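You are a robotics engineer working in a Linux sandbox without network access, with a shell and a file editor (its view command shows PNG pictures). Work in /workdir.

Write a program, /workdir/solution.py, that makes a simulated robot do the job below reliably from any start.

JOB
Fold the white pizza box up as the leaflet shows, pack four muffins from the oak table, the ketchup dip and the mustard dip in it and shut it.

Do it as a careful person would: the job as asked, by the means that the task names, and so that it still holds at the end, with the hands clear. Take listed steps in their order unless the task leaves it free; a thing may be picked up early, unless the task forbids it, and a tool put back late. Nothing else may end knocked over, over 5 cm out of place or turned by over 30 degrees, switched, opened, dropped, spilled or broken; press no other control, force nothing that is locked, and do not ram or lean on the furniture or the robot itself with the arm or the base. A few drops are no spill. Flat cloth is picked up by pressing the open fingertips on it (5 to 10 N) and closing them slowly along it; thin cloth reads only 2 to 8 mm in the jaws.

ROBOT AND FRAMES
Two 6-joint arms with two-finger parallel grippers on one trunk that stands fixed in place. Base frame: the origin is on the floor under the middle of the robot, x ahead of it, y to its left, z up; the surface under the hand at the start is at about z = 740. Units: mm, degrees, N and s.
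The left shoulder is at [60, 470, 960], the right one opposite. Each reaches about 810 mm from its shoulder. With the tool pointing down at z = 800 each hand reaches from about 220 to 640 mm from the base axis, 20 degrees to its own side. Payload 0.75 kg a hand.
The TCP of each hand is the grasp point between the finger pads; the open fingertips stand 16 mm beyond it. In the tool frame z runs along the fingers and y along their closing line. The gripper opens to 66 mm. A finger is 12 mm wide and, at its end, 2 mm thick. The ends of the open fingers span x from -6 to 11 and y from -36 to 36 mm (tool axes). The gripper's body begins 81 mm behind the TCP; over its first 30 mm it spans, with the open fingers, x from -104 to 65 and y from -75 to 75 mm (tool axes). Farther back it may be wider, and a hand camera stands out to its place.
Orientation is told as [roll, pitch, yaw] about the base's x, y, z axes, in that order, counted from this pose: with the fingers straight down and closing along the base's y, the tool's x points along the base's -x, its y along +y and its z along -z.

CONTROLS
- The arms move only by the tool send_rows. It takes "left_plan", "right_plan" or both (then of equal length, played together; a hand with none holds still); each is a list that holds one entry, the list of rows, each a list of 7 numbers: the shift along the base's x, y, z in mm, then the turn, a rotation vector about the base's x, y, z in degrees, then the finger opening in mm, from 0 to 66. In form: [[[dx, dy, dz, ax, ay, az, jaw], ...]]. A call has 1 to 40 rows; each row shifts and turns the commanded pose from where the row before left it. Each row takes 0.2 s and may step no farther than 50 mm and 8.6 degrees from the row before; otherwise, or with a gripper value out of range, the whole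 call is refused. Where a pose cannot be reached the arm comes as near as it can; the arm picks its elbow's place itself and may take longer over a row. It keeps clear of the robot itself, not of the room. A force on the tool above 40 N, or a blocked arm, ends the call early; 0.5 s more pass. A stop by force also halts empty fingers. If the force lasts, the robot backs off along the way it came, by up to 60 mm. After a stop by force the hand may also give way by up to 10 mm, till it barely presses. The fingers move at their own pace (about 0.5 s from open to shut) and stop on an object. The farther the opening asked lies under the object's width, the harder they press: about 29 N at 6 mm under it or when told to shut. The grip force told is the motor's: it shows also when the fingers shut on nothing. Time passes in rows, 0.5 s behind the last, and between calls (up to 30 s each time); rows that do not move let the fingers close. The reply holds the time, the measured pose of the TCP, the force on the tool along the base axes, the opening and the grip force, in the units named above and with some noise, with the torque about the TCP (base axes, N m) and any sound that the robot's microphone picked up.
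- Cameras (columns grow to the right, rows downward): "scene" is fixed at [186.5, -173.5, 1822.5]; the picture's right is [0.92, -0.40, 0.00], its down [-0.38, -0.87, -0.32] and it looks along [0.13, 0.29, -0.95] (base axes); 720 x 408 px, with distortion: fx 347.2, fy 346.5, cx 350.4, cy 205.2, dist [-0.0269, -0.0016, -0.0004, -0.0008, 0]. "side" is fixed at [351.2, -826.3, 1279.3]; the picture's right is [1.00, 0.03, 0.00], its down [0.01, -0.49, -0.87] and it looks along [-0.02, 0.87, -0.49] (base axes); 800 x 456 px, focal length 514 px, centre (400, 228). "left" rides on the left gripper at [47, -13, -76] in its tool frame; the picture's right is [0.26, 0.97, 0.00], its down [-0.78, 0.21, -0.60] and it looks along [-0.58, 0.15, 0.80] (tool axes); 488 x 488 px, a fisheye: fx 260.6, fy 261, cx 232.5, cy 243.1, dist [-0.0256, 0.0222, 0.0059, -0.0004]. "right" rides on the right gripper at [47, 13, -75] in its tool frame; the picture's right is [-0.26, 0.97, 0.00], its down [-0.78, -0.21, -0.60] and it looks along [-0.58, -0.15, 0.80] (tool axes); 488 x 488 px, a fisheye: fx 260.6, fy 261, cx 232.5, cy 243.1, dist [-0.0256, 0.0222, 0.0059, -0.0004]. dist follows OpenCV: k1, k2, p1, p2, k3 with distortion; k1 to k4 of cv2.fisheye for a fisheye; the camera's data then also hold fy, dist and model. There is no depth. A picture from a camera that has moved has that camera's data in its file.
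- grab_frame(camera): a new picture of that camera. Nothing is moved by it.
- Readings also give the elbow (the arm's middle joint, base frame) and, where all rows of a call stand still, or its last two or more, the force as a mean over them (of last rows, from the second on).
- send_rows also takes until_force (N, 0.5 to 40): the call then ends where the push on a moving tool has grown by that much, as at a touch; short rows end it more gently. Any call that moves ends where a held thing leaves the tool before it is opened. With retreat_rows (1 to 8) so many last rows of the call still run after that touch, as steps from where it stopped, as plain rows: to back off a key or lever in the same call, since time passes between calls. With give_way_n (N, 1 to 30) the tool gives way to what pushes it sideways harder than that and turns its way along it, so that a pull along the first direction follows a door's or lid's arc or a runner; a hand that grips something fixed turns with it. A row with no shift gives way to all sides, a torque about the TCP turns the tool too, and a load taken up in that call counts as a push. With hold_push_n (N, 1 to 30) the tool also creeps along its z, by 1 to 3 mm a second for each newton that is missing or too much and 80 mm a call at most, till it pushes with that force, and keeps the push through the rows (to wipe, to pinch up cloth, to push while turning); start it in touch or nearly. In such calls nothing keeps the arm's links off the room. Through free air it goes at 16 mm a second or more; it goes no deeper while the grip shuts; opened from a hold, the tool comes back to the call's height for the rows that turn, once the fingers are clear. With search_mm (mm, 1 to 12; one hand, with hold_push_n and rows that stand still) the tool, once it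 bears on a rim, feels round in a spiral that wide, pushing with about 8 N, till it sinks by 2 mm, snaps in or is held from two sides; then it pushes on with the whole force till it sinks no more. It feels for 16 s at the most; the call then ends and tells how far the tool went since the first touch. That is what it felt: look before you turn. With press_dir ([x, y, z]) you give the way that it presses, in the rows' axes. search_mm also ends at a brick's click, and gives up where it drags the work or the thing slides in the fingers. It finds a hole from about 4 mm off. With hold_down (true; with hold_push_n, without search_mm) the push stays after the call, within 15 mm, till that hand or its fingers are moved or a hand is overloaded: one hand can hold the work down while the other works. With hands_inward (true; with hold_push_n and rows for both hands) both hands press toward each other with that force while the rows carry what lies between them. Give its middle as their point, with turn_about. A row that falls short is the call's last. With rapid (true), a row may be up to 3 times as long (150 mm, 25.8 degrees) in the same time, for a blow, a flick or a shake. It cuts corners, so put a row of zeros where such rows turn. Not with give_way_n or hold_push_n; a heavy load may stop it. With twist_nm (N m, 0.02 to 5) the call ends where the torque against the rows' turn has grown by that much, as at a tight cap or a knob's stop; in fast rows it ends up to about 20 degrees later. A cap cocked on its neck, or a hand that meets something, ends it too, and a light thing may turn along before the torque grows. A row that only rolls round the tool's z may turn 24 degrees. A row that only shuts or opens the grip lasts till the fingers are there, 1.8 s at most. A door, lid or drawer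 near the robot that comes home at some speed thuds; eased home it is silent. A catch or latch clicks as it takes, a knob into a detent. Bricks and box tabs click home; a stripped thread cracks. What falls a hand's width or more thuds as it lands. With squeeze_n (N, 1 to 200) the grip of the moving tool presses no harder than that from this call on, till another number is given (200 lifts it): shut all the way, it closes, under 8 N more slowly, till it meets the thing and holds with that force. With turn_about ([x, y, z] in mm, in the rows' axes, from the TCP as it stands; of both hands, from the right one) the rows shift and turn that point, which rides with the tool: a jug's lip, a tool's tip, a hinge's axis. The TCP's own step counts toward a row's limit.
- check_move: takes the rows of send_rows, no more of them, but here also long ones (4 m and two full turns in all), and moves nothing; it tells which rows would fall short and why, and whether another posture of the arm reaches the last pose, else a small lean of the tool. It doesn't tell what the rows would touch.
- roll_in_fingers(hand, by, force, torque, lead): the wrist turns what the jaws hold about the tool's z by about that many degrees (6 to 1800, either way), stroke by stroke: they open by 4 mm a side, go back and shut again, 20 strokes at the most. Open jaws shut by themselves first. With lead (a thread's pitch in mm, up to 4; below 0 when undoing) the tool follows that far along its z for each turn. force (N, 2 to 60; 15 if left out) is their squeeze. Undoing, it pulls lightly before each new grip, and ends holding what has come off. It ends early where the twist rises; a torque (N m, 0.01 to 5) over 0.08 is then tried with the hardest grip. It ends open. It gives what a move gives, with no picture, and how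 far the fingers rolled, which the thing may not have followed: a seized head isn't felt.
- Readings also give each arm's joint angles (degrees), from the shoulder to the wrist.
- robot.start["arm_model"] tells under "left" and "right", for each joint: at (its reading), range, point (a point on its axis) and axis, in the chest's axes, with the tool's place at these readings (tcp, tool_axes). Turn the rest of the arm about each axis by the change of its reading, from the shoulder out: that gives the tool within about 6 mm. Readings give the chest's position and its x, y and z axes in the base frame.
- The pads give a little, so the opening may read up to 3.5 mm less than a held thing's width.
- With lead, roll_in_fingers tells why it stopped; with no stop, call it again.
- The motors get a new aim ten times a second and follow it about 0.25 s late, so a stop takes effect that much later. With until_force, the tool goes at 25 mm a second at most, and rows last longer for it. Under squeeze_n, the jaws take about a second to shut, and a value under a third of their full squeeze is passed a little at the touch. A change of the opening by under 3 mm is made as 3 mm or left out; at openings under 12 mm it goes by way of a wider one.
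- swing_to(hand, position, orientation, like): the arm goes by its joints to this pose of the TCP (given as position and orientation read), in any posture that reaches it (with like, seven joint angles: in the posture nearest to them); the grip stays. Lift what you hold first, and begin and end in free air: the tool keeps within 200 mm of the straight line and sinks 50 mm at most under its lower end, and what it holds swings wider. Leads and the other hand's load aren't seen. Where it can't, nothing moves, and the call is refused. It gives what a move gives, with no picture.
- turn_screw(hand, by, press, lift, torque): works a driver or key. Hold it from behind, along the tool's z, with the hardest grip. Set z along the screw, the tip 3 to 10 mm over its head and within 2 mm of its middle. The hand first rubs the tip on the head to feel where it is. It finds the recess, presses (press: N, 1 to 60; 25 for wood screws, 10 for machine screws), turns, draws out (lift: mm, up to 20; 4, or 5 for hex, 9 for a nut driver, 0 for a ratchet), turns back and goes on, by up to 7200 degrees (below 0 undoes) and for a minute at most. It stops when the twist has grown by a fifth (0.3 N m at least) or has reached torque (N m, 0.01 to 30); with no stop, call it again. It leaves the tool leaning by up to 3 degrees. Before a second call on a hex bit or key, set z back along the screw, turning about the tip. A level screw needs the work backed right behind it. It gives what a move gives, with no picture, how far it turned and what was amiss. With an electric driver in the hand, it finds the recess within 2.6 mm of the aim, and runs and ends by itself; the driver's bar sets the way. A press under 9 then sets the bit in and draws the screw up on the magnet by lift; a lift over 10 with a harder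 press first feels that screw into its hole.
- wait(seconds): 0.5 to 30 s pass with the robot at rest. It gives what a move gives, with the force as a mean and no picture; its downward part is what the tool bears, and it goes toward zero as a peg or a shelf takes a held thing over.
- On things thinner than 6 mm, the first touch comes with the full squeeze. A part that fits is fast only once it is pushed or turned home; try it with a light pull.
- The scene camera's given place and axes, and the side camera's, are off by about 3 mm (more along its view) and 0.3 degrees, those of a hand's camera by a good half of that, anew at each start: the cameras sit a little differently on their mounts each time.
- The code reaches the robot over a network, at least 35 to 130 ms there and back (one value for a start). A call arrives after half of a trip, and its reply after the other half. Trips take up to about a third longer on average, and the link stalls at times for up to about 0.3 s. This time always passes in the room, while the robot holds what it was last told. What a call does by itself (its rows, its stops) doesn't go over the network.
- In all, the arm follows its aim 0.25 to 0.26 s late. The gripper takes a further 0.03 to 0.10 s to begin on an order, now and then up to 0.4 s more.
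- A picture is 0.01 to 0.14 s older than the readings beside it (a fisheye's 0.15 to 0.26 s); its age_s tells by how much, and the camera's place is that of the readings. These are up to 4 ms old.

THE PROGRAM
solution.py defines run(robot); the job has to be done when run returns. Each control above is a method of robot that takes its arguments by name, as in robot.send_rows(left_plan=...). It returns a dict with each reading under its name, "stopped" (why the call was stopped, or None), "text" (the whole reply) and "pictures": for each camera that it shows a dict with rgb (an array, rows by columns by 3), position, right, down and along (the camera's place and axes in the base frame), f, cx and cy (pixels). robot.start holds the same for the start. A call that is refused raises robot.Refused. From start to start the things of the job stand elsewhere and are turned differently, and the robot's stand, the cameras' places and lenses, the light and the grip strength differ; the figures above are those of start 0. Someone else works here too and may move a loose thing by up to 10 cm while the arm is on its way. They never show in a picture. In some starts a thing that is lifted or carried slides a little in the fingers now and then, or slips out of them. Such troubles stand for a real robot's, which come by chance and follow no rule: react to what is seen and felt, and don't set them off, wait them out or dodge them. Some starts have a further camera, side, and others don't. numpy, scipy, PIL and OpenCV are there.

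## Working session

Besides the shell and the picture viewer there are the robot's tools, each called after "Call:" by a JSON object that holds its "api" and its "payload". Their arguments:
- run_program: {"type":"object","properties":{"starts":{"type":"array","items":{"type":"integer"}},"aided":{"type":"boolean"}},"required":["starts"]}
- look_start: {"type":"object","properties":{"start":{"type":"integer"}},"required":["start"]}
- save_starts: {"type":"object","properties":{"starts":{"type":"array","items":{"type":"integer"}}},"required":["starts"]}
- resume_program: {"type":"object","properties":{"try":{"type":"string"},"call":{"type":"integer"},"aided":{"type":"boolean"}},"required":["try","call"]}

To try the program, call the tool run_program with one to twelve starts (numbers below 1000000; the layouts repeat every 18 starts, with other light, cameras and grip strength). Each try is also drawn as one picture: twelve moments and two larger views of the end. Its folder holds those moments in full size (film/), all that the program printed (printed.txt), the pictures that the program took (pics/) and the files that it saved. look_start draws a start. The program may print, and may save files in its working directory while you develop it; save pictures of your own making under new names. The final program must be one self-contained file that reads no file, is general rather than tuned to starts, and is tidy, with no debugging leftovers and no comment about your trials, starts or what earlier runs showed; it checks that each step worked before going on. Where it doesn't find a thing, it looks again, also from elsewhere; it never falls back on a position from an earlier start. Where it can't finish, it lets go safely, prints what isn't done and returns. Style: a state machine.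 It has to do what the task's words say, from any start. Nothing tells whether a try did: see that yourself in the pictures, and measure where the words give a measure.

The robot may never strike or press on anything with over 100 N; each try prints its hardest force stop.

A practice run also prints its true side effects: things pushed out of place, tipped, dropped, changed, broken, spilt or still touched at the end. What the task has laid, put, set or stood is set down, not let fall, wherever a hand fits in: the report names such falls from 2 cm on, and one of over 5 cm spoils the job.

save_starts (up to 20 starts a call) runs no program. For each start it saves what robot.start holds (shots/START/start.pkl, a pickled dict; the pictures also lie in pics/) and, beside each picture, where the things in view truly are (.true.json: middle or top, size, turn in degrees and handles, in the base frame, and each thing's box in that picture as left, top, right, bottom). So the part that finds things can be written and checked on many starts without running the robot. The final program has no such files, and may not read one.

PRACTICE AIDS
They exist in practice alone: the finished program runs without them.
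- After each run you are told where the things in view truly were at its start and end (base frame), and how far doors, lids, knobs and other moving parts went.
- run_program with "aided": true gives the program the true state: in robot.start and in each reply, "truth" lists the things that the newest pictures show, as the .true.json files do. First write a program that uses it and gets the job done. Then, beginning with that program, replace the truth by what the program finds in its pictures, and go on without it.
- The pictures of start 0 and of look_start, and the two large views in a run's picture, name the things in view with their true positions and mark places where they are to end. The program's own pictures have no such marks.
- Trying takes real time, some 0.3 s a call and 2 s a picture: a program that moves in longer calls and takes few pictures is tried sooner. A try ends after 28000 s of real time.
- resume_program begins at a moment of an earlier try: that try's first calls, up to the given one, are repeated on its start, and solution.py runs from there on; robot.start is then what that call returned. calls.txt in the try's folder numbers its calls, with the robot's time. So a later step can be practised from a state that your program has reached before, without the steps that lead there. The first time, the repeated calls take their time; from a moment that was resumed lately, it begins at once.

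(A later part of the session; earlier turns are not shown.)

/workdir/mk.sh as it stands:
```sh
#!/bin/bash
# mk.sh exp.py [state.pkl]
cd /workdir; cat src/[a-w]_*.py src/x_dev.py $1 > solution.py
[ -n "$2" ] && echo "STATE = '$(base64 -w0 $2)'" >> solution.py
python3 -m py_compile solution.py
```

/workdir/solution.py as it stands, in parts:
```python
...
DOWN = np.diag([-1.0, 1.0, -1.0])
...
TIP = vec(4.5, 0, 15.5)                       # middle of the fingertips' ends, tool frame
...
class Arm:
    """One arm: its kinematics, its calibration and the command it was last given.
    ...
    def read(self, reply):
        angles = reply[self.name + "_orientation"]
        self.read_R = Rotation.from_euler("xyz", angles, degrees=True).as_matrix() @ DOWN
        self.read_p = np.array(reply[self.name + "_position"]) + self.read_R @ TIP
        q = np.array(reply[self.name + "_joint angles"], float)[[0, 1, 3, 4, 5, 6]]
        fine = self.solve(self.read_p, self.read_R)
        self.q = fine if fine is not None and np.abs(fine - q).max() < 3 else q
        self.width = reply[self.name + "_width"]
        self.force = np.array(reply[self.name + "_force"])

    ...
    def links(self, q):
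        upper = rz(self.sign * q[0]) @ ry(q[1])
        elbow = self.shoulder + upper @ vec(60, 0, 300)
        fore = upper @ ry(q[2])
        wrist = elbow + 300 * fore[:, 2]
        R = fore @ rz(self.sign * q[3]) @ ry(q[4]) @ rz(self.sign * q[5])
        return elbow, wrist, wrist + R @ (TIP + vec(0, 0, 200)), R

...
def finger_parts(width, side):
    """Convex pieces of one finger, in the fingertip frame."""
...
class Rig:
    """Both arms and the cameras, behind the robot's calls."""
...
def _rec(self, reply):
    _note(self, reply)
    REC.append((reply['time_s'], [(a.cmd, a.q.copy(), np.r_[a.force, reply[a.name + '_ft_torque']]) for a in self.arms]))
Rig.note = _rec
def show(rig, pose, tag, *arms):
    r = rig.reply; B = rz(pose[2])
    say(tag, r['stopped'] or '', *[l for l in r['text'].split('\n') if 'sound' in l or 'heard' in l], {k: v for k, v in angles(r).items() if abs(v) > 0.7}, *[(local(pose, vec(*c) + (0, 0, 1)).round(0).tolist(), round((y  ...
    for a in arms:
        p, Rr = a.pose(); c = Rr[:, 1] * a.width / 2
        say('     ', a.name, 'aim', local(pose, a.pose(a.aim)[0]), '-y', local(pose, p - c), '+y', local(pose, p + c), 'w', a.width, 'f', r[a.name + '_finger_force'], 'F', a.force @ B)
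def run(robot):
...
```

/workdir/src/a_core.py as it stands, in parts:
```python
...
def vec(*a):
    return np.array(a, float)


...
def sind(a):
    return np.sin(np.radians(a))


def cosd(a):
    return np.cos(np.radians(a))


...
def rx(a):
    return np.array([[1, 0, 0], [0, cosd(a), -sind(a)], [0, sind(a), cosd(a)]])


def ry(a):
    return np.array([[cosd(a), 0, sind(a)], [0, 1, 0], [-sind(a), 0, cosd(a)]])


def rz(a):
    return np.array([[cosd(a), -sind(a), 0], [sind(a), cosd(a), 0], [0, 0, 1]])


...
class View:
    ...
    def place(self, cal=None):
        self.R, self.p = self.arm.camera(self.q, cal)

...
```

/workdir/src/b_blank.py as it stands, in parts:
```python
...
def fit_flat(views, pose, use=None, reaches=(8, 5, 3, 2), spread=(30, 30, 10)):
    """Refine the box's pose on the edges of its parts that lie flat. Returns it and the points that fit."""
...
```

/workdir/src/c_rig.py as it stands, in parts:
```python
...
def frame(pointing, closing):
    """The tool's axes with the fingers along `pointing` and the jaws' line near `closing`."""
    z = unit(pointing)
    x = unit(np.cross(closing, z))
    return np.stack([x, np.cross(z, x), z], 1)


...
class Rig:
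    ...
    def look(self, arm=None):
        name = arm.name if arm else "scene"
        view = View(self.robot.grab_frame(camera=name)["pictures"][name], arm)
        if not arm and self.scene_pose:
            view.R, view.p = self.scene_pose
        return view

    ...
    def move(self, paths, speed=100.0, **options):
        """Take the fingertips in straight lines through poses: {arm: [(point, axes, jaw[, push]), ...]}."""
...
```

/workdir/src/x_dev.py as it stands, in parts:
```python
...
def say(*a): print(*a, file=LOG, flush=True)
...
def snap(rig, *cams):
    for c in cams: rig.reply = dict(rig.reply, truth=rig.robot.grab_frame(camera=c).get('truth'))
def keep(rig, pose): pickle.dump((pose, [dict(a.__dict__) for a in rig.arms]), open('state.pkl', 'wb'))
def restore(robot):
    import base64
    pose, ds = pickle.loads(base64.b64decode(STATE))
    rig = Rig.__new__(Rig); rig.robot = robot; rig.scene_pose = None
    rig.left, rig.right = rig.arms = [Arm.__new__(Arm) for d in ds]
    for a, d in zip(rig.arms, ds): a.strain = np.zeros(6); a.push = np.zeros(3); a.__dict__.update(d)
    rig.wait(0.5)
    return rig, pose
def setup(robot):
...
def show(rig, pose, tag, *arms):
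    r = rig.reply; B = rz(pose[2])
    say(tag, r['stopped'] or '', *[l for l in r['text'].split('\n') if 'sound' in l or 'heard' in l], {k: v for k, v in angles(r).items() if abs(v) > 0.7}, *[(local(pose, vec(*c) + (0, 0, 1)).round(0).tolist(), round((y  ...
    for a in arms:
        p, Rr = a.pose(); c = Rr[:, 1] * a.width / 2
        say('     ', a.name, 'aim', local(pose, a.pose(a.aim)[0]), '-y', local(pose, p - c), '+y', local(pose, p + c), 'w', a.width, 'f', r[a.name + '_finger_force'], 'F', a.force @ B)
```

View /workdir/tmp/m.png

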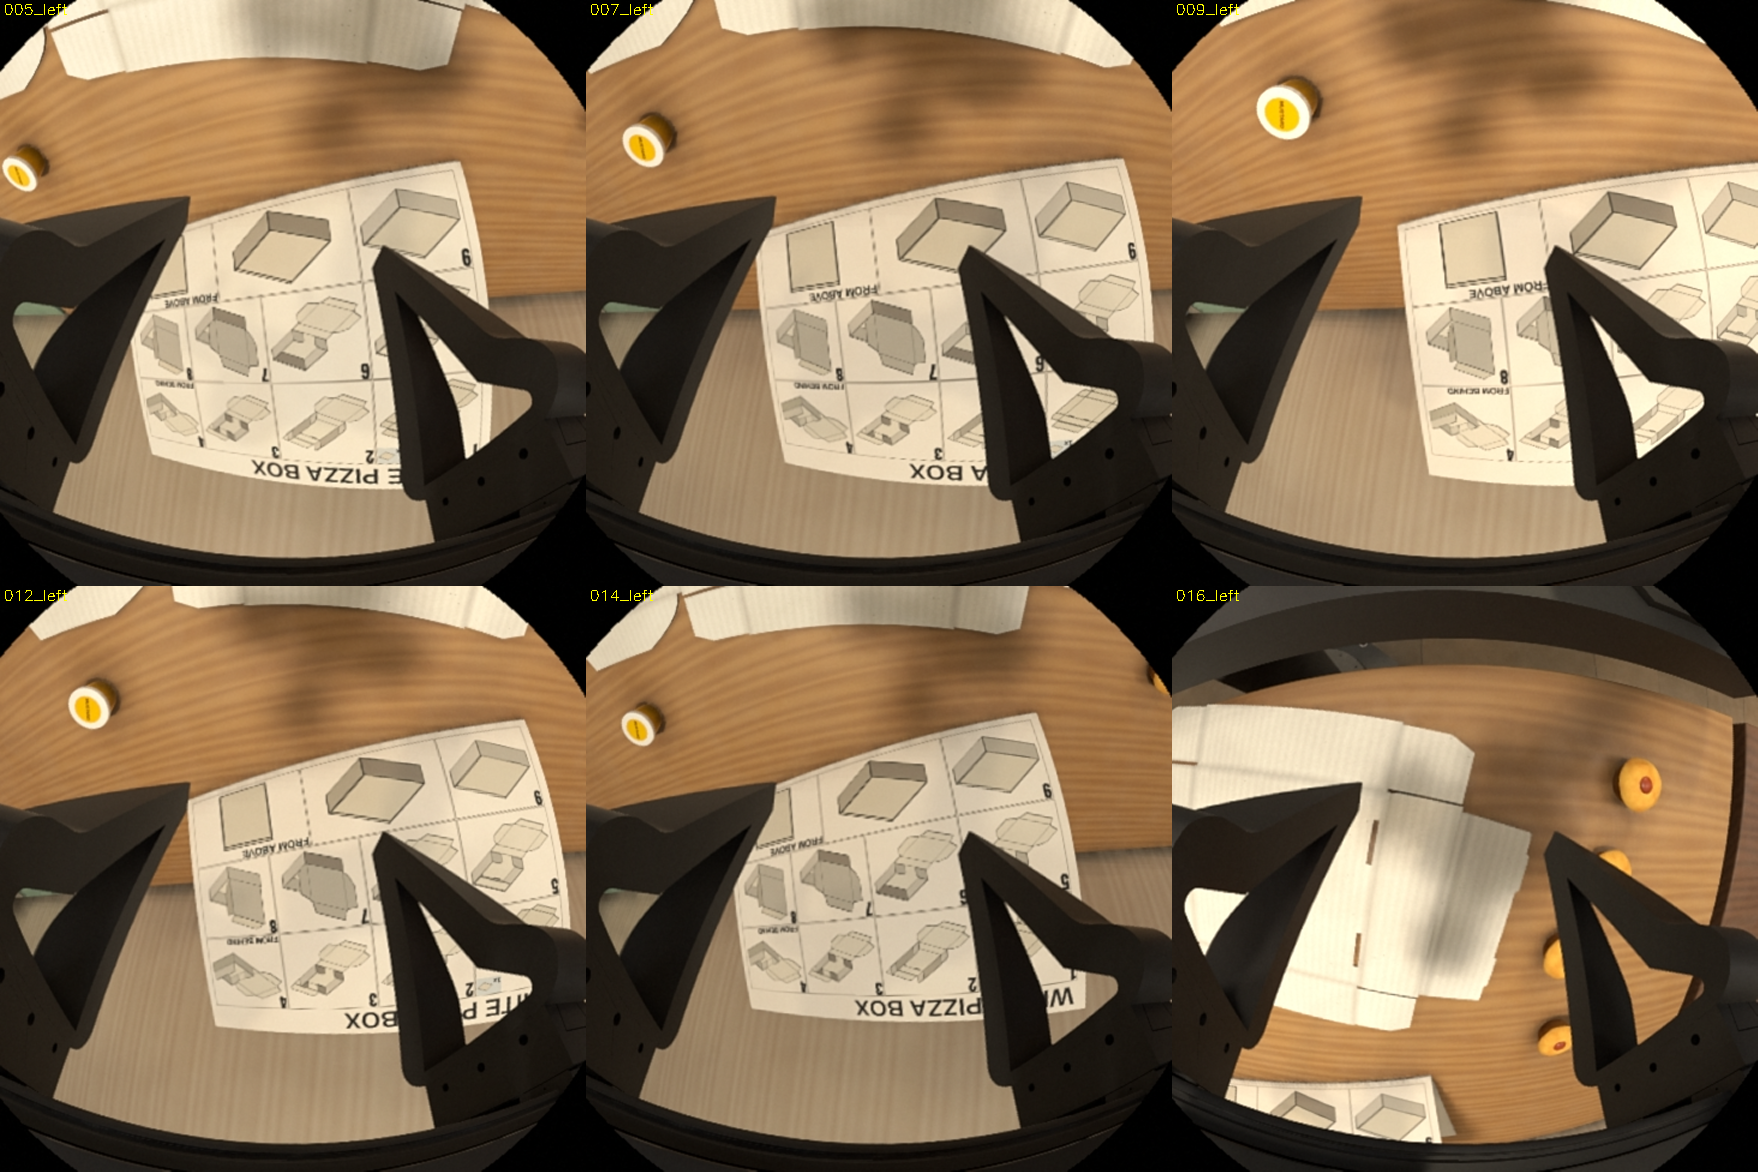

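```bash
cd /workdir && cat > t.py <<'E'
import json,glob,os
for s in range(18):
    th={}
    for f in glob.glob(f'shots/{s}/pics/*.true.json'):
        for t in json.load(open(f))['things']:
            if 'centre' in t and 'moves' not in t: th[(t['name'],tuple(t['centre'][:2]))]=t
    box=[t for k,t in th.items() if k[0]=='white pizza box'][0]
    print(s,'side' if os.path.exists(f'shots/{s}/pics/000_side.png') else '    ',[int(v) for v in box['centre'][:2]],int((box['yaw'])%360-180),' '.join(f"{k[0][:4]}({int(k[1][0])},{int(k[1][1])})" for k in sorted(th) if k[0]!='white pizza box'))
E
python3 t.py; cat runs/018_start12/solution.py | sed -n '/^def run/,/^STATE/p' | cut -c1-260 | head -40; cat runs/018_start12/log.txt | cut -c1-220 | head -50
```

```text
0 side [354, 143] -15 ketc(370,-350) muff(282,470) muff(364,443) muff(441,409) muff(558,417) must(498,-168)
1 side [326, -14] -11 ketc(595,-409) muff(260,289) muff(348,310) muff(420,300) muff(493,322) must(434,-567)
2 side [343, 114] 35 ketc(343,-387) muff(276,454) muff(357,425) muff(529,298) muff(530,465) must(521,-446)
3 side [397, -93] -12 ketc(576,-496) muff(251,236) muff(253,158) muff(428,232) muff(563,242) must(487,-502)
4 side [400, 115] -5 ketc(380,-469) muff(330,407) muff(416,418) muff(495,370) muff(606,378) must(643,-231)
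5 side [401, -60] 2 ketc(584,-420) muff(322,257) muff(404,212) muff(407,297) muff(663,143) must(389,-519)
6 side [452, -42] 23 ketc(466,-539) muff(320,248) muff(406,318) muff(491,292) muff(605,174) must(361,-521)
7 side [427, 12] -10 ketc(508,-447) muff(313,298) muff(414,299) muff(497,316) muff(667,250) must(554,-552)
8 side [405, -1] -40 ketc(500,-440) muff(242,238) muff(349,233) muff(445,265) muff(549,245) must(482,-595)
9 side [429, 92] -4 ketc(501,-332) muff(238,367) muff(368,365) muff(442,392) muff(571,343) must(326,-380)
10 side [347, 45] 29 ketc(316,-349) muff(268,350) muff(364,424) muff(393,314) muff(618,333) must(390,-469)
11 side [459, -15] 10 ketc(300,-363) muff(301,244) muff(381,267) muff(497,273) muff(684,236) must(444,-500)
12 side [385, 121] 16 ketc(334,-292) muff(299,394) muff(393,402) muff(571,278) muff(573,392) must(317,-419)
13 side [332, 71] -21 ketc(346,-394) muff(257,330) muff(331,352) muff(426,337) muff(538,335) must(468,-444)
14 side [373, -10] 12 ketc(244,-380) muff(285,335) muff(302,253) muff(389,353) muff(585,283) must(349,-485)
15 side [422, -30] 7 ketc(619,-491) muff(367,313) muff(457,275) muff(585,175) muff(662,255) must(541,-443)
16 side [460, 38] -8 ketc(356,-483) muff(256,363) muff(265,222) muff(419,312) muff(617,272) must(440,-423)
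17 side [457, 71] 0 ketc(364,-384) muff(312,313) muff(404,383) muff(494,354) muff(704,323) must(603,-382)
def run(robot):
    rig, pose = restore(robot); L, R = rig.arms
    B = rz(pose[2]); W = lambda *p: place(pose, p)
    Rh = B @ frame(leaning(50, 30), (-0.77, 0.64, 0))
    rig.move({R: [(W(20, -50, 80), Rh, 0), (W(20, -50, 10), Rh, 0)]})
    rig.move({R: [(W(20, -50, 3.5), Rh, 0), (W(20, -50, 3.5), Rh, 0, (0, 0, -24))]}, speed=20); show(rig, pose, 'hold', R)
    def outer(x, z, tilt, jaw, push=(0, 0, 0), y=-10):
        Rl = B @ ry(tilt) @ frame((0, 0, -1), (1, 0, 0))
        return (W(x, y, z) - Rl[:, 1] * jaw / 2, Rl, jaw, B @ push)
    T = 5
    rig.move({L: [outer(155, 80, T, 50), outer(155, 6, T, 50)]})
    rig.move({L: [outer(155, -2, T, 50), outer(155, -2, T, 50, (0, 0, -4))]}, speed=20); show(rig, pose, 'down', L)
    rig.move({L: [outer(149, -2, T, 50, (-6, 0, -4))]}, speed=10); show(rig, pose, 'in', L)
    rig.move({L: [outer(149, -2, T, 50, (-15, 0, -2))]}, speed=10); show(rig, pose, 'in', L)
    for a in (3, 6, 9, 12, 15, 20, 25, 30, 40, 50):
        rig.move({L: [outer(91.5 + 57.3 * cosd(a), -2 + 57.3 * sind(a), T, 50, (-15 * cosd(a) - 2 * sind(a), 0, -15 * sind(a) + 2 * cosd(a)))]}, speed=10); show(rig, pose, f'arc {a}', L)
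    snap(rig, 'side', 'left', 'right')
    rig.move({L: [outer(165, 45, 0, 66), outer(165, 100, 0, 66)]}, speed=30); show(rig, pose, 'away', L)
    snap(rig, 'side', 'left'); rig.wait(10); show(rig, pose, 'wait')
    keep(rig, pose)
STATE = 'gASV/gkAAAAAAACMFm51bXB5Ll9jb3JlLm11bHRpYXJyYXmUjAxfcmVjb25zdHJ1Y3SUk5SMBW51bXB5lIwHbmRhcnJheZSTlEsAhZRDAWKUh5RSlChLAUsDhZRoA4wFZHR5cGWUk5SMAmY4lImIh5RSlChLA4wBPJROTk5K/////0r/////SwB0lGKJQxiP887qrBd4QJ6QrGrLS15AENuPbTxEMECUdJRiXZQofZQojARuYW1llIwEbGV
hold  {} ([-1.0, -0.0, -1.0], 0, 0)
      right aim [ 20.  -50.    3.5] -y [ 20.2 -50.1   2.7] +y [ 20.2 -50.1   2.7] w 0.0 f 19.1 F [ 1.4  1.  25.8]
down  {} ([-1.0, -0.0, -1.0], 0, 0)
      left aim [130.1 -10.    0.2] -y [104.4  -8.6   2.3] +y [154.2  -8.7  -2. ] w 50.0 f 0.2 F [ 1.1 -1.5  9.5]
in  {} ([-1.0, -0.0, -1.0], 0, 0)
      left aim [124.1 -10.    0.2] -y [ 97.2 -10.1   2.6] +y [147.8 -10.1  -1.9] w 50.8 f 2.0 F [12.6 -8.5 -2.4]
in  {} ([-1.0, 0.0, -1.0], 0, 0)
      left aim [124.1 -10.    0.2] -y [ 94.2 -10.    3.3] +y [146.8  -9.9  -1.6] w 52.8 f 7.1 F [ 26.4 -13.7  -3.4]
arc 3  {'left side': 2.3} ([-3.0, -0.0, -1.0], 1, 0)
      left aim [123.8 -10.    3.2] -y [92.8 -9.3  5.5] +y [145.3  -9.    0.3] w 52.8 f 6.2 F [ 25.5 -11.4  -4.9]
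arc 6  {'left side': 6.1} ([-3.0, -0.0, -1.0], 1, 0)
      left aim [123.6 -10.    6.2] -y [92.3 -9.2  9.3] +y [144.9  -9.    4.3] w 52.8 f 7.1 F [21.1 -7.3 -5.5]
arc 9  {'left side': 6.6} ([-4.0, -0.0, -1.0], 1, 0)
      left aim [123.2 -10.    9.1] -y [91.5 -8.6  9.8] +y [144.5  -8.5   4.6] w 53.2 f 8.3 F [19.1 -2.9 -5.3]
arc 12  {'left side': 7.9} ([-4.0, -0.0, -1.0], 1, 0)
      left aim [122.6 -10.   12.1] -y [91.3 -8.5 11.2] +y [143.9  -8.4   6. ] w 52.8 f 7.5 F [22.4 -7.3 -5.9]
arc 15  {'left side': 10.3} ([-4.0, -0.0, -1.0], 1, 0)
      left aim [121.9 -10.   15. ] -y [90.7 -8.4 13.7] +y [143.7  -8.2   8.4] w 53.2 f 7.9 F [19.6 -4.  -6.2]
arc 20  {'left side': 13.2} ([-5.0, 0.0, -1.0], 1, 0)
      left aim [120.4 -10.   19.8] -y [90.  -8.  16.5] +y [142.5  -7.7  11.2] w 52.8 f 6.9 F [ 25.2 -12.6  -6.1]
arc 25  {'left side': 19.6} ([-5.0, 0.0, -1.0], 1, 0)
      left aim [118.5 -10.   24.4] -y [88.1 -8.2 22.6] +y [140.7  -7.9  17.3] w 52.8 f 7.3 F [ 25.  -12.1  -4.3]
arc 30  {'left side': 24.2} ([-5.0, 0.0, -1.0], 1, 0)
      left aim [116.2 -10.   28.8] -y [86.2 -8.  27.1] +y [138.8  -7.7  21.9] w 52.8 f 6.8 F [ 24.6 -12.5  -2.7]
arc 40  {'left side': 31.4} ([-6.0, 0.0, -1.0], 1, 0)
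      left aim [110.5 -10.   37. ] -y [82.2 -6.1 33.3] +y [134.8  -6.   28.2] w 52.8 f 6.8 F [ 25.8 -15.8  -2.9]
arc 50  {'left side': 31.4} ([-8.0, 2.0, -1.0], 3, 0)
      left aim [103.4 -10.   44.1] -y [79.7 -2.6 33.2] +y [132.2  -2.   28. ] w 52.8 f 6.4 F [ 28.3 -15.   -6.3]
away  {'left side': 11.7} ([-8.0, 2.0, -1.0], 3, 0)
      left aim [132. -10. 100.] -y [101.4  -8.9 100.1] +y [167.   -8.6 100.3] w 65.6 f 0.1 F [ 1.6 -1.4 -4.3]
wait  {'left side': 11.7} ([-8.0, 2.0, -1.0], 3, 0)
```

```bash
cd /workdir
cat >> src/x_dev.py <<'E'
def tool(pointing, closing, cam):
    R = frame(pointing, closing)
    return R if R[:, 0] @ cam > 0 else R @ rz(180)
def go(rig, pose, paths, speed=100, **o):
    B = rz(pose[2])
    return rig.move({a: [(place(pose, k[0]), B @ k[1], k[2], B @ (k[3] if len(k) > 3 else np.zeros(3))) for k in ks] for a, ks in paths.items()}, speed, **o)
E
cat > exp.py <<'E'
def run(robot):
    rig, pose = setup(robot); L, R = rig.arms
    T = {L: tool((0, -0.25, -1), (1, 0, 0), (0, 1, 0)), R: tool((0, 0.25, -1), (1, 0, 0), (0, -1, 0))}
    Y = {L: 125, R: -200}
    def keys(z, f=0): return {a: [((0, Y[a], z), T[a], 50, (0, 0, -f))] for a in rig.arms}
    go(rig, pose, keys(80), 150); go(rig, pose, keys(8)); go(rig, pose, keys(2.5), 20); go(rig, pose, keys(2.5, 10), 20); show(rig, pose, 'down', L, R)
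    goal = vec(390, 20, 0)
    go(rig, goal, keys(2.5, 10), 40); show(rig, goal, 'dragged', L, R)
    go(rig, goal, keys(2.5, 0), 20); go(rig, goal, keys(110), 100); show(rig, goal, 'up', L, R)
    views = [rig.look(a) for a in rig.arms]
    pose, n = fit_flat(views, goal, reaches=(20, 12, 8, 5, 3, 2)); say(pose, n); show(rig, pose, 'fit')
    keep(rig, pose)
E
./mk.sh exp.py
```

```text
(no output)
```

Call:
{"api": "run_program", "payload": {"starts": [4], "aided": true}}

```text
start 4: the program ran to its end; ended at 79 s after 38 calls; force stops 0; side effects: none; picture: runs/022_start4/film.png
truly, at the start (base frame, mm): white pizza box middle [400.0, 115.0, 741.0], turned 175.0 degrees; muffin middle [606.0, 378.0, 756.0], turned 129.0 degrees; white pizza box inside top [400.0, 113.0, 743.0], turned 175.0 degrees; muffin middle [495.0, 370.0, 756.0], turned 60.0 degrees; muffin middle [330.0, 407.0, 756.0], turned -29.0 degrees; muffin middle [416.0, 418.0, 756.0], turned 14.0 degrees; ketchup dip middle [380.0, -469.0, 755.0], turned 65.0 degrees; mustard dip middle [643.0, -231.0, 755.0], turned -150.0 degrees; white pizza box inner wall middle [417.0, 303.0, 741.0], turned to -0.0 degrees (shut 90.0, open 0.0); white pizza box wall top middle [414.0, 271.0, 741.0], turned to -0.0 degrees (shut 90.0, open 0.0); white pizza box front wall middle [411.0, 240.0, 741.0], turned to -0.0 degrees (shut 90.0, open 0.0); white pizza box right front ear middle [291.0, 247.0, 741.0], turned to -0.0 degrees (shut 90.0, open 0.0); white pizza box right back ear middle [270.0, 3.0, 741.0], turned to 0.0 degrees (shut 90.0, open 0.0); white pizza box right lid wing middle [270.0, -124.0, 741.0], turned to 0.0 degrees (shut 90.0, open 0.0); white pizza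 box left front ear middle [530.0, 227.0, 741.0], turned to -0.0 degrees (shut 90.0, open 0.0); white pizza box back wall middle [389.0, -10.0, 741.0], turned to -0.0 degrees (shut 90.0, open 0.0)
truly, at the end (base frame, mm): white pizza box middle [395.0, 35.0, 742.0], turned 179.0 degrees; muffin middle [606.0, 378.0, 756.0], turned 129.0 degrees; white pizza box inside top [395.0, 34.0, 743.0], turned 179.0 degrees; muffin middle [495.0, 370.0, 756.0], turned 60.0 degrees; muffin middle [330.0, 407.0, 756.0], turned -29.0 degrees; muffin middle [416.0, 418.0, 756.0], turned 14.0 degrees; ketchup dip middle [380.0, -469.0, 755.0], turned 65.0 degrees; mustard dip middle [643.0, -231.0, 755.0], turned -150.0 degrees; white pizza box front wall middle [397.0, 161.0, 742.0], turned to -0.0 degrees (shut 90.0, open 0.0); white pizza box lid middle [390.0, -210.0, 741.0], turned to 0.0 degrees (shut 90.0, open 0.0); white pizza box wall top middle [398.0, 193.0, 742.0], turned to 0.6 degrees (shut 90.0, open 0.0); white pizza box inner wall middle [398.0, 224.0, 742.0], turned to 0.0 degrees (shut 90.0, open 0.0); white pizza box back wall middle [393.0, -90.0, 742.0], turned to -0.0 degrees (shut 90.0, open 0.0); white pizza box right front ear middle [277.0, 160.0, 742.0], turned to 0.1 degrees (shut 90.0, open 0.0); white pizza box right lid wing middle [281.0, -212.0, 742.0], turned to 0.3 degrees (shut 90.0, open 0.0); white pizza box left lid wing middle [500.0, -216.0, 742.0], turned to 0.2 degrees (shut 90.0, open 0.0)
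truly, parts that move: white pizza box inner wall turns from 90 (shut) to 0 (open) degrees: -0 at the start, -0 to -0 on the way, 0 at the end; white pizza box wall top turns from 90 (shut) to 0 (open) degrees: -0 at the start, -0 to 0.6 on the way, 0.6 at the end; white pizza box front wall turns from 90 (shut) to 0 (open) degrees: -0 at the start, -0 to -0 on the way, -0 at the end; white pizza box right front ear turns from 90 (shut) to 0 (open) degrees: -0 at the start, -0 to 0.1 on the way, 0.1 at the end; white pizza box right back ear turns from 90 (shut) to 0 (open) degrees: 0 at the start, 0 to 0 on the way, 0 at the end; white pizza box right lid wing turns from 90 (shut) to 0 (open) degrees: 0 at the start, 0 to 0.3 on the way, 0.3 at the end; white pizza box left front ear turns from 90 (shut) to 0 (open) degrees: -0 at the start, -0 to -0 on the way, -0 at the end; white pizza box back wall turns from 90 (shut) to 0 (open) degrees: -0 at the start, -0 to -0 on the way, -0 at the end
```

```bash
cd /workdir && d=$(ls -d runs/* | tail -1); echo $d; grep -v ^err $d/log.txt; tail -1 $d/calls.txt
```

```text
runs/022_start4
pose [402.6 113.9  -5. ] [1. 1. 1. 1. 1. 1. 1. 1. 1. 1. 1. 1.]
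[ 0.6  0.1 -0.1 -2.9 -1.   1.7  0.2 -0.  -0.1 -1.4 -3.3  1.   0.   0.  -0.   0.4 -0.7 -1.1] [ 0.5  0.  -0.4 -2.3  0.4 -0.3 -0.   0.2  0.1  0.4  2.7 -1.3 -0.  -0.2 -0.1  0.5 -0.2 -3.1]
down  {} ([-3.0, 1.0, -1.0], 0, 0)
      left aim [ -0.  125.    2.5] -y [-26.9 125.2   1.6] +y [ 24.  124.8   1.7] w 50.9 f 0.1 F [-0.4  0.7 14.2]
      right aim [  -0.  -200.     2.5] -y [  22.7 -200.9    1.1] +y [ -26.3 -201.2    1. ] w 49.0 f 0.1 F [ 3.5  4.1 16.8]
dragged  {} ([5.0, 17.0, 0.0], -1, 0)
      left aim [  0.  125.    2.5] -y [-19.9 134.4   1.8] +y [ 31.  134.6   2.1] w 50.9 f 0.0 F [-4.  12.1 17.2]
      right aim [  -0.  -200.     2.5] -y [  22.1 -200.6    1.4] +y [ -26.9 -200.9    1.3] w 49.0 f 0.4 F [5.3 6.4 1.4]
up  {} ([5.0, 15.0, 0.0], -1, 0)
      left aim [ -0. 125. 110.] -y [-25.6 124.7 109.8] +y [ 25.3 124.8 110.3] w 50.9 f 0.1 F [ 0.2  0.1 -5.5]
      right aim [   0. -200.  110.] -y [  25.5 -202.8  109. ] +y [ -23.5 -202.9  108.7] w 49.0 f 0.2 F [-1.4  0.  -6.2]
[397.5  34.7  -1.2] 438
fit  {} ([-2.0, 0.0, 0.0], 0, 0)
38 78.9 s grab_frame
```

```bash
cd /workdir && cat > exp.py <<'E'
def run(robot):
    rig, pose = restore(robot); L, R = rig.arms
    S = {L: 1, R: -1}
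    def pad(arm, x, z, tilt, jaw, push=(0, 0), y=20, lean=20):
        s = S[arm]
        Rl = ry(s * tilt) @ rx(-s * lean) @ tool((0, 0, -1), (1, 0, 0), (0, s, 0))
        out = Rl[:, 1] * np.sign(Rl[0, 1]) * s
        return (vec(s * x, y, z) - out * jaw / 2, Rl, jaw, vec(-s * push[0], 0, -push[1]))
    def both(keys, speed=100, tag=None):
        go(rig, pose, {a: [pad(a, *k) for k in keys] for a in rig.arms}, speed)
        if tag: show(rig, pose, tag, L, R)
    both([(156, 80, 5, 50), (156, 8, 5, 50)])
    both([(156, 0, 5, 50), (156, 0, 5, 50, (0, 4))], 20, 'down')
    both([(148.5, 0, 5, 50, (8, 3))], 10, 'in')
    def arc(a):
        r = 57.3; drop = np.interp(a, (0, 30, 70), (0, 3, 12))
        return (91.5 + r * cosd(a) + 1.5 * sind(a), r * sind(a) - drop, 5, 50, (np.interp(a, (0, 15, 40), (8, 6, 1)), 0))
    for a in (4, 8, 15, 25, 40, 60, 80, 95):
        both([arc(a)], 15, f'arc {a}')
    snap(rig, 'side', 'left')
    keep(rig, pose)
E
./mk.sh exp.py runs/022_start4/state.pkl
```

```text
(no output)
```

Call:
{"api": "resume_program", "payload": {"try": "022_start4", "call": 38, "aided": true}}

```text
start 4: the program crashed; ended at 80 s after 1 calls; force stops 0; side effects: none; picture: runs/023_start4/film.png
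truly, at the start (base frame, mm): white pizza box middle [400.0, 115.0, 741.0], turned 175.0 degrees; muffin middle [606.0, 378.0, 756.0], turned 129.0 degrees; white pizza box inside top [400.0, 113.0, 743.0], turned 175.0 degrees; muffin middle [495.0, 370.0, 756.0], turned 60.0 degrees; muffin middle [330.0, 407.0, 756.0], turned -29.0 degrees; muffin middle [416.0, 418.0, 756.0], turned 14.0 degrees; ketchup dip middle [380.0, -469.0, 755.0], turned 65.0 degrees; mustard dip middle [643.0, -231.0, 755.0], turned -150.0 degrees; white pizza box inner wall middle [417.0, 303.0, 741.0], turned to -0.0 degrees (shut 90.0, open 0.0); white pizza box wall top middle [414.0, 271.0, 741.0], turned to -0.0 degrees (shut 90.0, open 0.0); white pizza box front wall middle [411.0, 240.0, 741.0], turned to -0.0 degrees (shut 90.0, open 0.0); white pizza box right front ear middle [291.0, 247.0, 741.0], turned to -0.0 degrees (shut 90.0, open 0.0); white pizza box right back ear middle [270.0, 3.0, 741.0], turned to 0.0 degrees (shut 90.0, open 0.0); white pizza box right lid wing middle [270.0, -124.0, 741.0], turned to 0.0 degrees (shut 90.0, open 0.0); white pizza box left front ear middle [530.0, 227.0, 741.0], turned to -0.0 degrees (shut 90.0, open 0.0); white pizza box back wall middle [389.0, -10.0, 741.0], turned to -0.0 degrees (shut 90.0, open 0.0)
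truly, at the end (base frame, mm): white pizza box middle [395.0, 35.0, 742.0], turned 179.0 degrees; muffin middle [606.0, 378.0, 756.0], turned 129.0 degrees; white pizza box inside top [395.0, 34.0, 743.0], turned 179.0 degrees; muffin middle [495.0, 370.0, 756.0], turned 60.0 degrees; muffin middle [330.0, 407.0, 756.0], turned -29.0 degrees; muffin middle [416.0, 418.0, 756.0], turned 14.0 degrees; ketchup dip middle [380.0, -469.0, 755.0], turned 65.0 degrees; mustard dip middle [643.0, -231.0, 755.0], turned -150.0 degrees; white pizza box front wall middle [397.0, 161.0, 742.0], turned to -0.0 degrees (shut 90.0, open 0.0); white pizza box lid middle [390.0, -210.0, 741.0], turned to 0.0 degrees (shut 90.0, open 0.0); white pizza box wall top middle [398.0, 193.0, 742.0], turned to 0.6 degrees (shut 90.0, open 0.0); white pizza box inner wall middle [398.0, 224.0, 742.0], turned to 0.0 degrees (shut 90.0, open 0.0); white pizza box back wall middle [393.0, -90.0, 742.0], turned to -0.0 degrees (shut 90.0, open 0.0); white pizza box right front ear middle [277.0, 160.0, 742.0], turned to 0.1 degrees (shut 90.0, open 0.0); white pizza box right lid wing middle [281.0, -212.0, 742.0], turned to 0.3 degrees (shut 90.0, open 0.0); white pizza box left lid wing middle [500.0, -216.0, 742.0], turned to 0.2 degrees (shut 90.0, open 0.0)
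truly, parts that move: white pizza box inner wall turns from 90 (shut) to 0 (open) degrees: -0 at the start, -0 to -0 on the way, 0 at the end; white pizza box wall top turns from 90 (shut) to 0 (open) degrees: -0 at the start, -0 to 0.6 on the way, 0.6 at the end; white pizza box front wall turns from 90 (shut) to 0 (open) degrees: -0 at the start, -0 to -0 on the way, -0 at the end; white pizza box right front ear turns from 90 (shut) to 0 (open) degrees: -0 at the start, -0 to 0.1 on the way, 0.1 at the end; white pizza box right back ear turns from 90 (shut) to 0 (open) degrees: 0 at the start, 0 to 0 on the way, 0 at the end; white pizza box right lid wing turns from 90 (shut) to 0 (open) degrees: 0 at the start, 0 to 0.3 on the way, 0.3 at the end; white pizza box left front ear turns from 90 (shut) to 0 (open) degrees: -0 at the start, -0 to -0 on the way, -0 at the end; white pizza box back wall turns from 90 (shut) to 0 (open) degrees: -0 at the start, -0 to -0 on the way, -0 at the end
Traceback (most recent call last):
  File "solution.py", line 636, in run
    both([(156, 80, 5, 50), (156, 8, 5, 50)])
    ~~~~^^^^^^^^^^^^^^^^^^^^^^^^^^^^^^^^^^^^^
  File "solution.py", line 634, in both
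    go(rig, pose, {a: [pad(a, *k) for k in keys] for a in rig.arms}, speed)
    ~~^^^^^^^^^^^^^^^^^^^^^^^^^^^^^^^^^^^^^^^^^^^^^^^^^^^^^^^^^^^^^^^^^^^^^
  File "solution.py", line 624, in go
    return rig.move({a: [(place(pose, k[0]), B @ k[1], k[2], B @ (k[3] if len(k) > 3 else np.zeros(3))) for k in ks] for a, ks in paths.items()}, speed, **o)
           ~~~~~~~~^^^^^^^^^^^^^^^^^^^^^^^^^^^^^^^^^^^^^^^^^^^^^^^^^^^^^^^^^^^^^^^^^^^^^^^^^^^^^^^^^^^^^^^^^^^^^^^^^^^^^^^^^^^^^^^^^^^^^^^^^^^^^^^^^^^^^^^^^^
  File "solution.py", line 526, in move
    raise Failed(f"the {arm.name} hand cannot reach {np.round(p)}")
<run_path>.Failed: the left hand cannot reach [529.  52. 753.]
```

```bash
cd /workdir && d=$(ls -d runs/* | tail -1); echo $d; grep -v ^err $d/log.txt; tail -1 $d/calls.txt
```

```text
runs/023_start4
39 80.0 s wait
```

```bash
cd /workdir && cat > mock.py <<'E'
"""Dry run: python3 mock.py  (runs solution.py against ideal kinematics, reports clearances)."""
import sys, pickle, base64, os, numpy as np
from scipy.spatial import cKDTree
from scipy.spatial.transform import Rotation
os.makedirs('tmp/mock', exist_ok=True); src = open('solution.py').read(); os.chdir('tmp/mock')
G = {}; exec(compile(src, 'solution.py', 'exec'), G); globals().update({k: v for k, v in G.items() if not k.startswith('__')})
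def boxpts(lo, hi, d=8):
    g = np.stack(np.meshgrid(*[np.linspace(a, b, int((b - a) / d) + 2) for a, b in zip(lo, hi)]), -1).reshape(-1, 3)
    return g[((g == lo) | (g == hi)).any(1)]
def hand(width, sign):
    P = [boxpts((-33, -76, -108), (35, 76, -78)), boxpts((40, 13 * sign - 18, -100), (66, 13 * sign + 18, -72)), boxpts((-108, -23, -145), (-30, 23, -100)), boxpts((-30, -30, -230), (30, 30, -108))]
    P = [p - TIP for p in P]
    for s in (1, -1):
        for part in finger_parts(width, s):
            a, b = np.triu_indices(len(part), 1); t = np.linspace(0, 1, 12)[:, None, None]
            P.append((part[a] * t + part[b] * (1 - t)).reshape(-1, 3))
    return np.concatenate(P)
class Mock:
    class Refused(Exception): pass
    def __init__(s):
        s.pose0, ds = pickle.loads(base64.b64decode(G['STATE']))[:2]
        s.arms = {}
        for d in ds:
            a = Arm.__new__(Arm); a.__dict__.update(d); s.arms[a.name] = a
        s.t = 0; s.n = 0; s.rig = None; s.worst = {}
    def reply(s):
        r = dict(time_s=s.t, stopped=None, text='', truth=[], pictures={})
        for a in s.rig.arms:
            p, R = a.links(a.aim)[2:]
            r.update({a.name + '_position': p - R @ TIP, a.name + '_orientation': Rotation.from_matrix(R @ DOWN).as_euler('xyz', degrees=True), a.name + '_joint angles': np.insert(a.aim, 2, 0), a.name + '_width': a.jaw, a.name + '_force': np.zeros(3), a.name + '_ft_torque': np.zeros(3), a.name + '_finger_force': 0})
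        return r
    def send_rows(s, **k): s.t += 0.5 + 0.2 * len([v for n, v in k.items() if n.endswith('plan')][0][0]); s.n += 1; return s.reply()
    def swing_to(s, **k): s.t += 3; s.n += 1; return s.reply()
    def wait(s, seconds):
        s.rig = sys._getframe(1).f_locals['self']; s.t += seconds; s.n += 1; return s.reply()
    def grab_frame(s, camera): return dict(truth=[])
M = Mock()
_play = Rig.play
def play(rig, aims, **o):
    worst = dict(hands=999, table=999, platform=999); j5 = []
    for k in range(len(next(iter(aims.values())))):
        C = []
        for a in rig.arms:
            q, jaw = aims[a][k][:2] if a in aims else (a.aim, a.jaw)
            p, R = a.pose(q); e, w = a.links(q)[:2]
            H = hand(jaw, a.sign); P = H @ R.T + p; C.append(P); j5.append(q[4])
            worst['table'] = min(worst['table'], P[H[:, 2] < -20, 2].min() - 740)
            worst['platform'] = min(worst['platform'], np.hypot(np.maximum(P[:, 0] - 145, 0), np.maximum(P[:, 2] - 830, 0)).min())
        worst['hands'] = min(worst['hands'], cKDTree(C[0]).query(C[1])[0].min())
    bad = {k: round(v, 1) for k, v in worst.items() if v < dict(hands=25, table=5, platform=15)[k]}
    if min(j5) < 12 or max(j5) > 116: bad['j5'] = (round(min(j5)), round(max(j5)))
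    if bad: print('call', M.n, 'line', [f.f_lineno for f in (sys._getframe(i) for i in range(2, len(__import__('inspect').stack()) - 1))], bad)
    return _play(rig, aims, **o)
Rig.play = play
G['run'](M); print('ok', M.n, 'calls', round(M.t), 's')
E
sed -i 's/y=20, lean=20/y=40, lean=27/' exp.py; sed -i 's/(156, 0, 5, 50)/(156, 0.5, 5, 50)/; s/(156, 0, 5, 50, /(156, 0.5, 5, 50, /; s/(148.5, 0, /(148.5, 0.5, /; s/r \* sind(a) - drop/0.5 + r * sind(a) - drop/' exp.py; ./mk.sh exp.py runs/022_start4/state.pkl; python3 mock.py
```

```text
call 11 line [536, 624, 634] {'hands': np.float64(18.1)}
ok 12 calls 18 s
```

Call:
{"api": "resume_program", "payload": {"try": "022_start4", "call": 38, "aided": true}}

```text
start 4: the program ran to its end; ended at 100 s after 14 calls; force stops 0; side effects: none; picture: runs/024_start4/film.png
truly, at the start (base frame, mm): white pizza box middle [400.0, 115.0, 741.0], turned 175.0 degrees; muffin middle [606.0, 378.0, 756.0], turned 129.0 degrees; white pizza box inside top [400.0, 113.0, 743.0], turned 175.0 degrees; muffin middle [495.0, 370.0, 756.0], turned 60.0 degrees; muffin middle [330.0, 407.0, 756.0], turned -29.0 degrees; muffin middle [416.0, 418.0, 756.0], turned 14.0 degrees; ketchup dip middle [380.0, -469.0, 755.0], turned 65.0 degrees; mustard dip middle [643.0, -231.0, 755.0], turned -150.0 degrees; white pizza box inner wall middle [417.0, 303.0, 741.0], turned to -0.0 degrees (shut 90.0, open 0.0); white pizza box wall top middle [414.0, 271.0, 741.0], turned to -0.0 degrees (shut 90.0, open 0.0); white pizza box front wall middle [411.0, 240.0, 741.0], turned to -0.0 degrees (shut 90.0, open 0.0); white pizza box right front ear middle [291.0, 247.0, 741.0], turned to -0.0 degrees (shut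 90.0, open 0.0); white pizza box right back ear middle [270.0, 3.0, 741.0], turned to 0.0 degrees (shut 90.0, open 0.0); white pizza box right lid wing middle [270.0, -124.0, 741.0], turned to 0.0 degrees (shut 90.0, open 0.0); white pizza box left front ear middle [530.0, 227.0, 741.0], turned to -0.0 degrees (shut 90.0, open 0.0); white pizza box back wall middle [389.0, -10.0, 741.0], turned to -0.0 degrees (shut 90.0, open 0.0)
truly, at the end (base frame, mm): white pizza box middle [403.0, 52.0, 742.0], turned 178.0 degrees; muffin middle [606.0, 378.0, 756.0], turned 129.0 degrees; white pizza box inside top [402.0, 51.0, 743.0], turned 178.0 degrees; muffin middle [495.0, 370.0, 756.0], turned 60.0 degrees; muffin middle [330.0, 407.0, 756.0], turned -29.0 degrees; muffin middle [416.0, 418.0, 756.0], turned 14.0 degrees; ketchup dip middle [380.0, -469.0, 755.0], turned 65.0 degrees; mustard dip middle [643.0, -231.0, 755.0], turned -150.0 degrees; white pizza box right side middle [282.0, 57.0, 742.0], turned to -0.5 degrees (shut 90.0, open 0.0); white pizza box left side middle [522.0, 48.0, 745.0], turned to 7.7 degrees (shut 90.0, open 0.0); white pizza box front wall middle [407.0, 178.0, 742.0], turned to 0.0 degrees (shut 90.0, open 0.0); white pizza box left front ear middle [527.0, 171.0, 745.0], turned to -0.1 degrees (shut 90.0, open 0.0); white pizza box right front ear middle [287.0, 179.0, 742.0], turned to -0.0 degrees (shut 90.0, open 0.0); white pizza box wall top middle [408.0, 210.0, 742.0], turned to 0.4 degrees (shut 90.0, open 0.0); white pizza box right back ear middle [278.0, -66.0, 742.0], turned to 0.1 degrees (shut 90.0, open 0.0); white pizza box back wall middle [398.0, -73.0, 742.0], turned to -0.0 degrees (shut 90.0, open 0.0)
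truly, parts that move: white pizza box inner wall turns from 90 (shut) to 0 (open) degrees: -0 at the start, -0 to -0 on the way, 0 at the end; white pizza box wall top turns from 90 (shut) to 0 (open) degrees: -0 at the start, -0 to 0.6 on the way, 0.4 at the end; white pizza box front wall turns from 90 (shut) to 0 (open) degrees: -0 at the start, -0 to -0 on the way, 0 at the end; white pizza box right front ear turns from 90 (shut) to 0 (open) degrees: -0 at the start, -0 to 0.1 on the way, -0 at the end; white pizza box right back ear turns from 90 (shut) to 0 (open) degrees: 0 at the start, 0 to 0.1 on the way, 0.1 at the end; white pizza box right lid wing turns from 90 (shut) to 0 (open) degrees: 0 at the start, 0 to 0.3 on the way, 0.3 at the end; white pizza box left front ear turns from 90 (shut) to 0 (open) degrees: -0 at the start, -0.1 to 0.1 on the way, -0.1 at the end; white pizza box back wall turns from 90 (shut) to 0 (open) degrees: -0 at the start, -0 to -0 on the way, -0 at the end
```

```bash
cd /workdir && cat > last.sh <<'E'
#!/bin/bash
cd /workdir; d=$(ls -d runs/* | tail -1); echo $d; grep -v ^err $d/log.txt | sed 's/  */ /g; s/\. / /g; s/\[ /[/g' ; tail -1 $d/calls.txt
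E
chmod +x last.sh; ./last.sh
```

```text
runs/024_start4
down {} ([-2.0, 0.0, 0.0], 0, 0)
 left aim [131.1 40 2.7] -y [107.5 42 4.1] +y [157.8 42 0.1] w 50.5 f 0.1 F [6.2 -4 9 ]
 right aim [-131.1 40 2.7] -y [-109.5 38.4 3.8] +y [-158.3 38.1 -0.3] w 49.0 f 0.1 F [2.1 3 11.6]
in {} ([-2.0, 0.0, 0.0], 0, 0)
 left aim [123.6 40 2.7] -y [97.8 41.9 4.7] +y [148.1 41.7 0.5] w 50.5 f 5.6 F [19.1 -5.4 -4.6]
 right aim [-123.6 40 2.7] -y [-97.9 37.5 3.9] +y [-148 37.8 -0.1] w 50.2 f 4.5 F [-12.7 -10.8 7.1]
arc 4 {} ([-1.0, 0.0, 3.0], 0, 1)
 left aim [123.9 40 6.3] -y [99.1 40.7 9.5] +y [149.1 40.6 5.4] w 50.2 f 4.1 F [10.3 -0.2 -5.3]
 right aim [-123.9 40 6.3] -y [-97.3 38.3 6.3] +y [-147.3 38.5 2.1] w 50.2 f 3.4 F [-6.6 0.6 -7 ]
arc 8 {} ([-2.0, 1.0, 7.0], -1, 1)
 left aim [123.5 40 9.9] -y [98.9 40.7 14 ] +y [148.9 40.6 9.8] w 50.2 f 4.0 F [19 -6.2 -5.7]
 right aim [-123.5 40 9.9] -y [-97.2 40 10.6] +y [-147.2 40.3 6.5] w 50.2 f 4.1 F [-7 3.1 -5.7]
arc 15 {} ([-2.0, 1.0, 10.0], -1, 2)
 left aim [122.3 40 16 ] -y [97.9 41.1 18 ] +y [147.9 41 13.6] w 50.2 f 4.5 F [11.5 -1.6 -5.2]
 right aim [-122.3 40 16 ] -y [-97.9 40.3 15.3] +y [-148.2 40.6 11.2] w 50.5 f 4.5 F [-8.1 1.2 -6.1]
arc 25 {} ([-4.0, 2.0, 19.0], 0, 3)
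 left aim [119.2 40 24.4] -y [96.6 42.8 29.3] +y [146.7 42.8 25.4] w 50.2 f 3.6 F [21.1 -7.6 -4.7]
 right aim [-119.2 40 24.4] -y [-99.4 40.1 22.6] +y [-149.5 40 18.6] w 50.2 f 4.3 F [-7.3 0.6 -5.7]
arc 40 {'right side': 0.8} ([-5.0, 4.0, 28.0], 0, 5)
 left aim [111.5 40 34.3] -y [95.3 45 39.9] +y [145.4 45.3 36.6] w 50.2 f 4.0 F [21 -7.6 -3.7]
 right aim [-111.5 40 34.3] -y [-101.1 41.2 31.9] +y [-151.1 40.4 28.2] w 50.2 f 4.1 F [-9 -1.5 -6.6]
arc 60 {'right side': 3.4} ([-7.0, 9.0, 39.0], 1, 6)
 left aim [96.5 40 42.6] -y [90.6 50.7 55.3] +y [141.9 51.7 53.5] w 51.3 f 8.0 F [27.2 -7.3 -1.5]
 right aim [-96.5 40 42.6] -y [-102 45.9 39.3] +y [-153.1 44.2 36.2] w 51.3 f 8.2 F [-18.6 -7.7 -2.8]
arc 80 {'right side': 8.8, 'left side': 11.9} ([-11.0, 15.0, 35.0], 1, 7)
 left aim [78 40 47.1] -y [82.4 56.1 65.3] +y [135.2 58 64.3] w 52.8 f 9.9 F [31.7 -3.7 -0.6]
 right aim [-78 40 47.1] -y [-104.1 51.8 35.5] +y [-157.1 48.4 33.2] w 53.2 f 9.8 F [-28.1 -12.9 1.6]
arc 95 {'left side': 7.7} ([5.0, 17.0, 0.0], -1, 0)
 left aim [63.1 40 47.8] -y [35.9 40.3 50.8] +y [85.5 39.9 46.3] w 49.8 f 0.1 F [11.3 -7.3 -3.8]
 right aim [-63.1 40 47.8] -y [-35.7 37 48.3] +y [-85.7 37.2 43.8] w 50.2 f 0.1 F [-7.1 -11.9 2 ]
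52 100.2 s grab_frame
```

```bash
cd /workdir
cat > src/d_fold.py <<'E'


# ----------------------------------------------------------------- folding

UP = vec(0, 0, 1)


class Crease:
    """A level crease as one hand works it: a point on it, the way out to the panel's free edge and how far that is,
    and the way along it toward which the hand leans."""

    def __init__(self, point, out, depth, side, lean):
        self.point, self.out, self.depth, self.side, self.lean = vec(*point, 0), vec(*out, 0), depth, vec(*side, 0), lean

    def pad(self, r, z, tilt, jaw, inward=0.0, down=0.0):
        """The pose with the low corner of the outer finger's pad r out from the crease and z above the card."""
        out, up = self.out * cosd(tilt) - UP * sind(tilt), UP * cosd(tilt) + self.out * sind(tilt)
        R = tool(-up * cosd(self.lean) - self.side * sind(self.lean), out, self.side)
        p = self.point + r * self.out + z * UP - out * jaw / 2 + up * 5.5 * sind(self.lean)
        return p, R, jaw, -inward * self.out - down * UP
E
cat > exp.py <<'E'
def run(robot):
    rig, pose = restore(robot); L, R = rig.arms
    def G(arm, keys, speed=100, tag=None):
        go(rig, pose, {arm: keys}, speed)
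        if tag: show(rig, pose, tag, arm)
    def hold(arm, x, y, lean=27, f=25):
        T = tool(vec(0, arm.sign * sind(lean), -cosd(lean)), (1, 0, 0), (0, -arm.sign, 0)); z = 1.2 + 5.5 * sind(lean)
        G(arm, [((x, y, 90), T, 50), ((x, y, z + 6), T, 50)], 150); G(arm, [((x, y, z), T, 50), ((x, y, z), T, 50, (0, 0, -f))], 20, 'hold')
        return [((x, y, z), T, 50), ((x, y, 90), T, 50)]
    def lift(arm, c, strut, top=30):
        d = c.depth
        G(arm, [c.pad(d + 7, 85, 5, 50), c.pad(d + 7, 5, 5, 50)], 150)
        G(arm, [c.pad(d + 7, -2, 5, 50), c.pad(d + 7, -2, 5, 50, 0, 4), c.pad(d, -2, 5, 50, 3, 3), c.pad(d, -2, 5, 50, strut, 2)], 15, 'in')
        G(arm, [c.pad(d * cosd(a), d * sind(a) - 2, 5, 50, strut * cosd(a), strut * sind(a)) for a in range(5, top + 1, 5)], 30, 'top')
        G(arm, [c.pad(d + 8, d * sind(top) - 4, 5, 50)], 30, 'free')
    def over(arm, c, top, tilt):
        d = c.depth
        G(arm, [c.pad(d + 8, 1, tilt, 60)], 60)
        for angs in ((12, 20, 30), (40, 50, 60), (70, 80, 90)):
            G(arm, [c.pad(d * cosd(a) + 3 * sind(a) - 1.5 - 11 * sind(tilt), d * sind(a) - 11, tilt, 60, 1.5) for a in angs], 40, f'arc {angs[-1]}')
        G(arm, [c.pad(46 * cosd(a) + 3 * sind(a), 46 * sind(a) - 3 * cosd(a), tilt, 30) for a in range(100, top + 1, 5)], 40, 'over')
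        G(arm, [c.pad(46 * cosd(a) + 3 * sind(a), 46 * sind(a) - 3 * cosd(a), tilt, 30) for a in range(top, 90, -10)] + [c.pad(22, 50, tilt, 50), c.pad(30, 90, tilt, 50)], 60, 'free')
    G(R, [((-40, -30, 110), tool((0, .4, -1), (1, 0, 0), (0, -1, 0)), 50)])
    up = hold(R, -45, 20)
    lift(L, Crease((91.5, 40), (1, 0), 57.3, (0, 1), 27), 10)
    over(L, Crease((91.5, 75), (1, 0), 57.3, (0, 1), 30), 145, 10)
    snap(rig, 'side', 'left')
    G(R, up[:1], 20); G(R, up[1:])
    keep(rig, pose)
E
./mk.sh exp.py runs/022_start4/state.pkl; python3 mock.py
```

```text
call 1 line [536, 644, 648] {'hands': np.float64(2.8)}
call 2 line [536, 644, 648, 652] {'hands': np.float64(1.9)}
call 4 line [536, 644, 648, 656] {'hands': np.float64(15.4)}
call 12 line [536, 644, 648, 665] {'hands': np.float64(24.8)}
ok 16 calls 30 s
```

```bash
cd /workdir && python3 - <<'E'
s=open('exp.py').read()
s=s.replace("    G(R, [((-40, -30, 110), tool((0, .4, -1), (1, 0, 0), (0, -1, 0)), 50)])\n","    G(L, [((125, 150, 110), tool((0, -.4, -1), (1, 0, 0), (0, 1, 0)), 50)])\n")
open('exp.py','w').write(s)
E
./mk.sh exp.py runs/022_start4/state.pkl; python3 mock.py
```

```text
call 12 line [536, 644, 648, 665] {'hands': np.float64(24.8)}
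ok 16 calls 30 s
```

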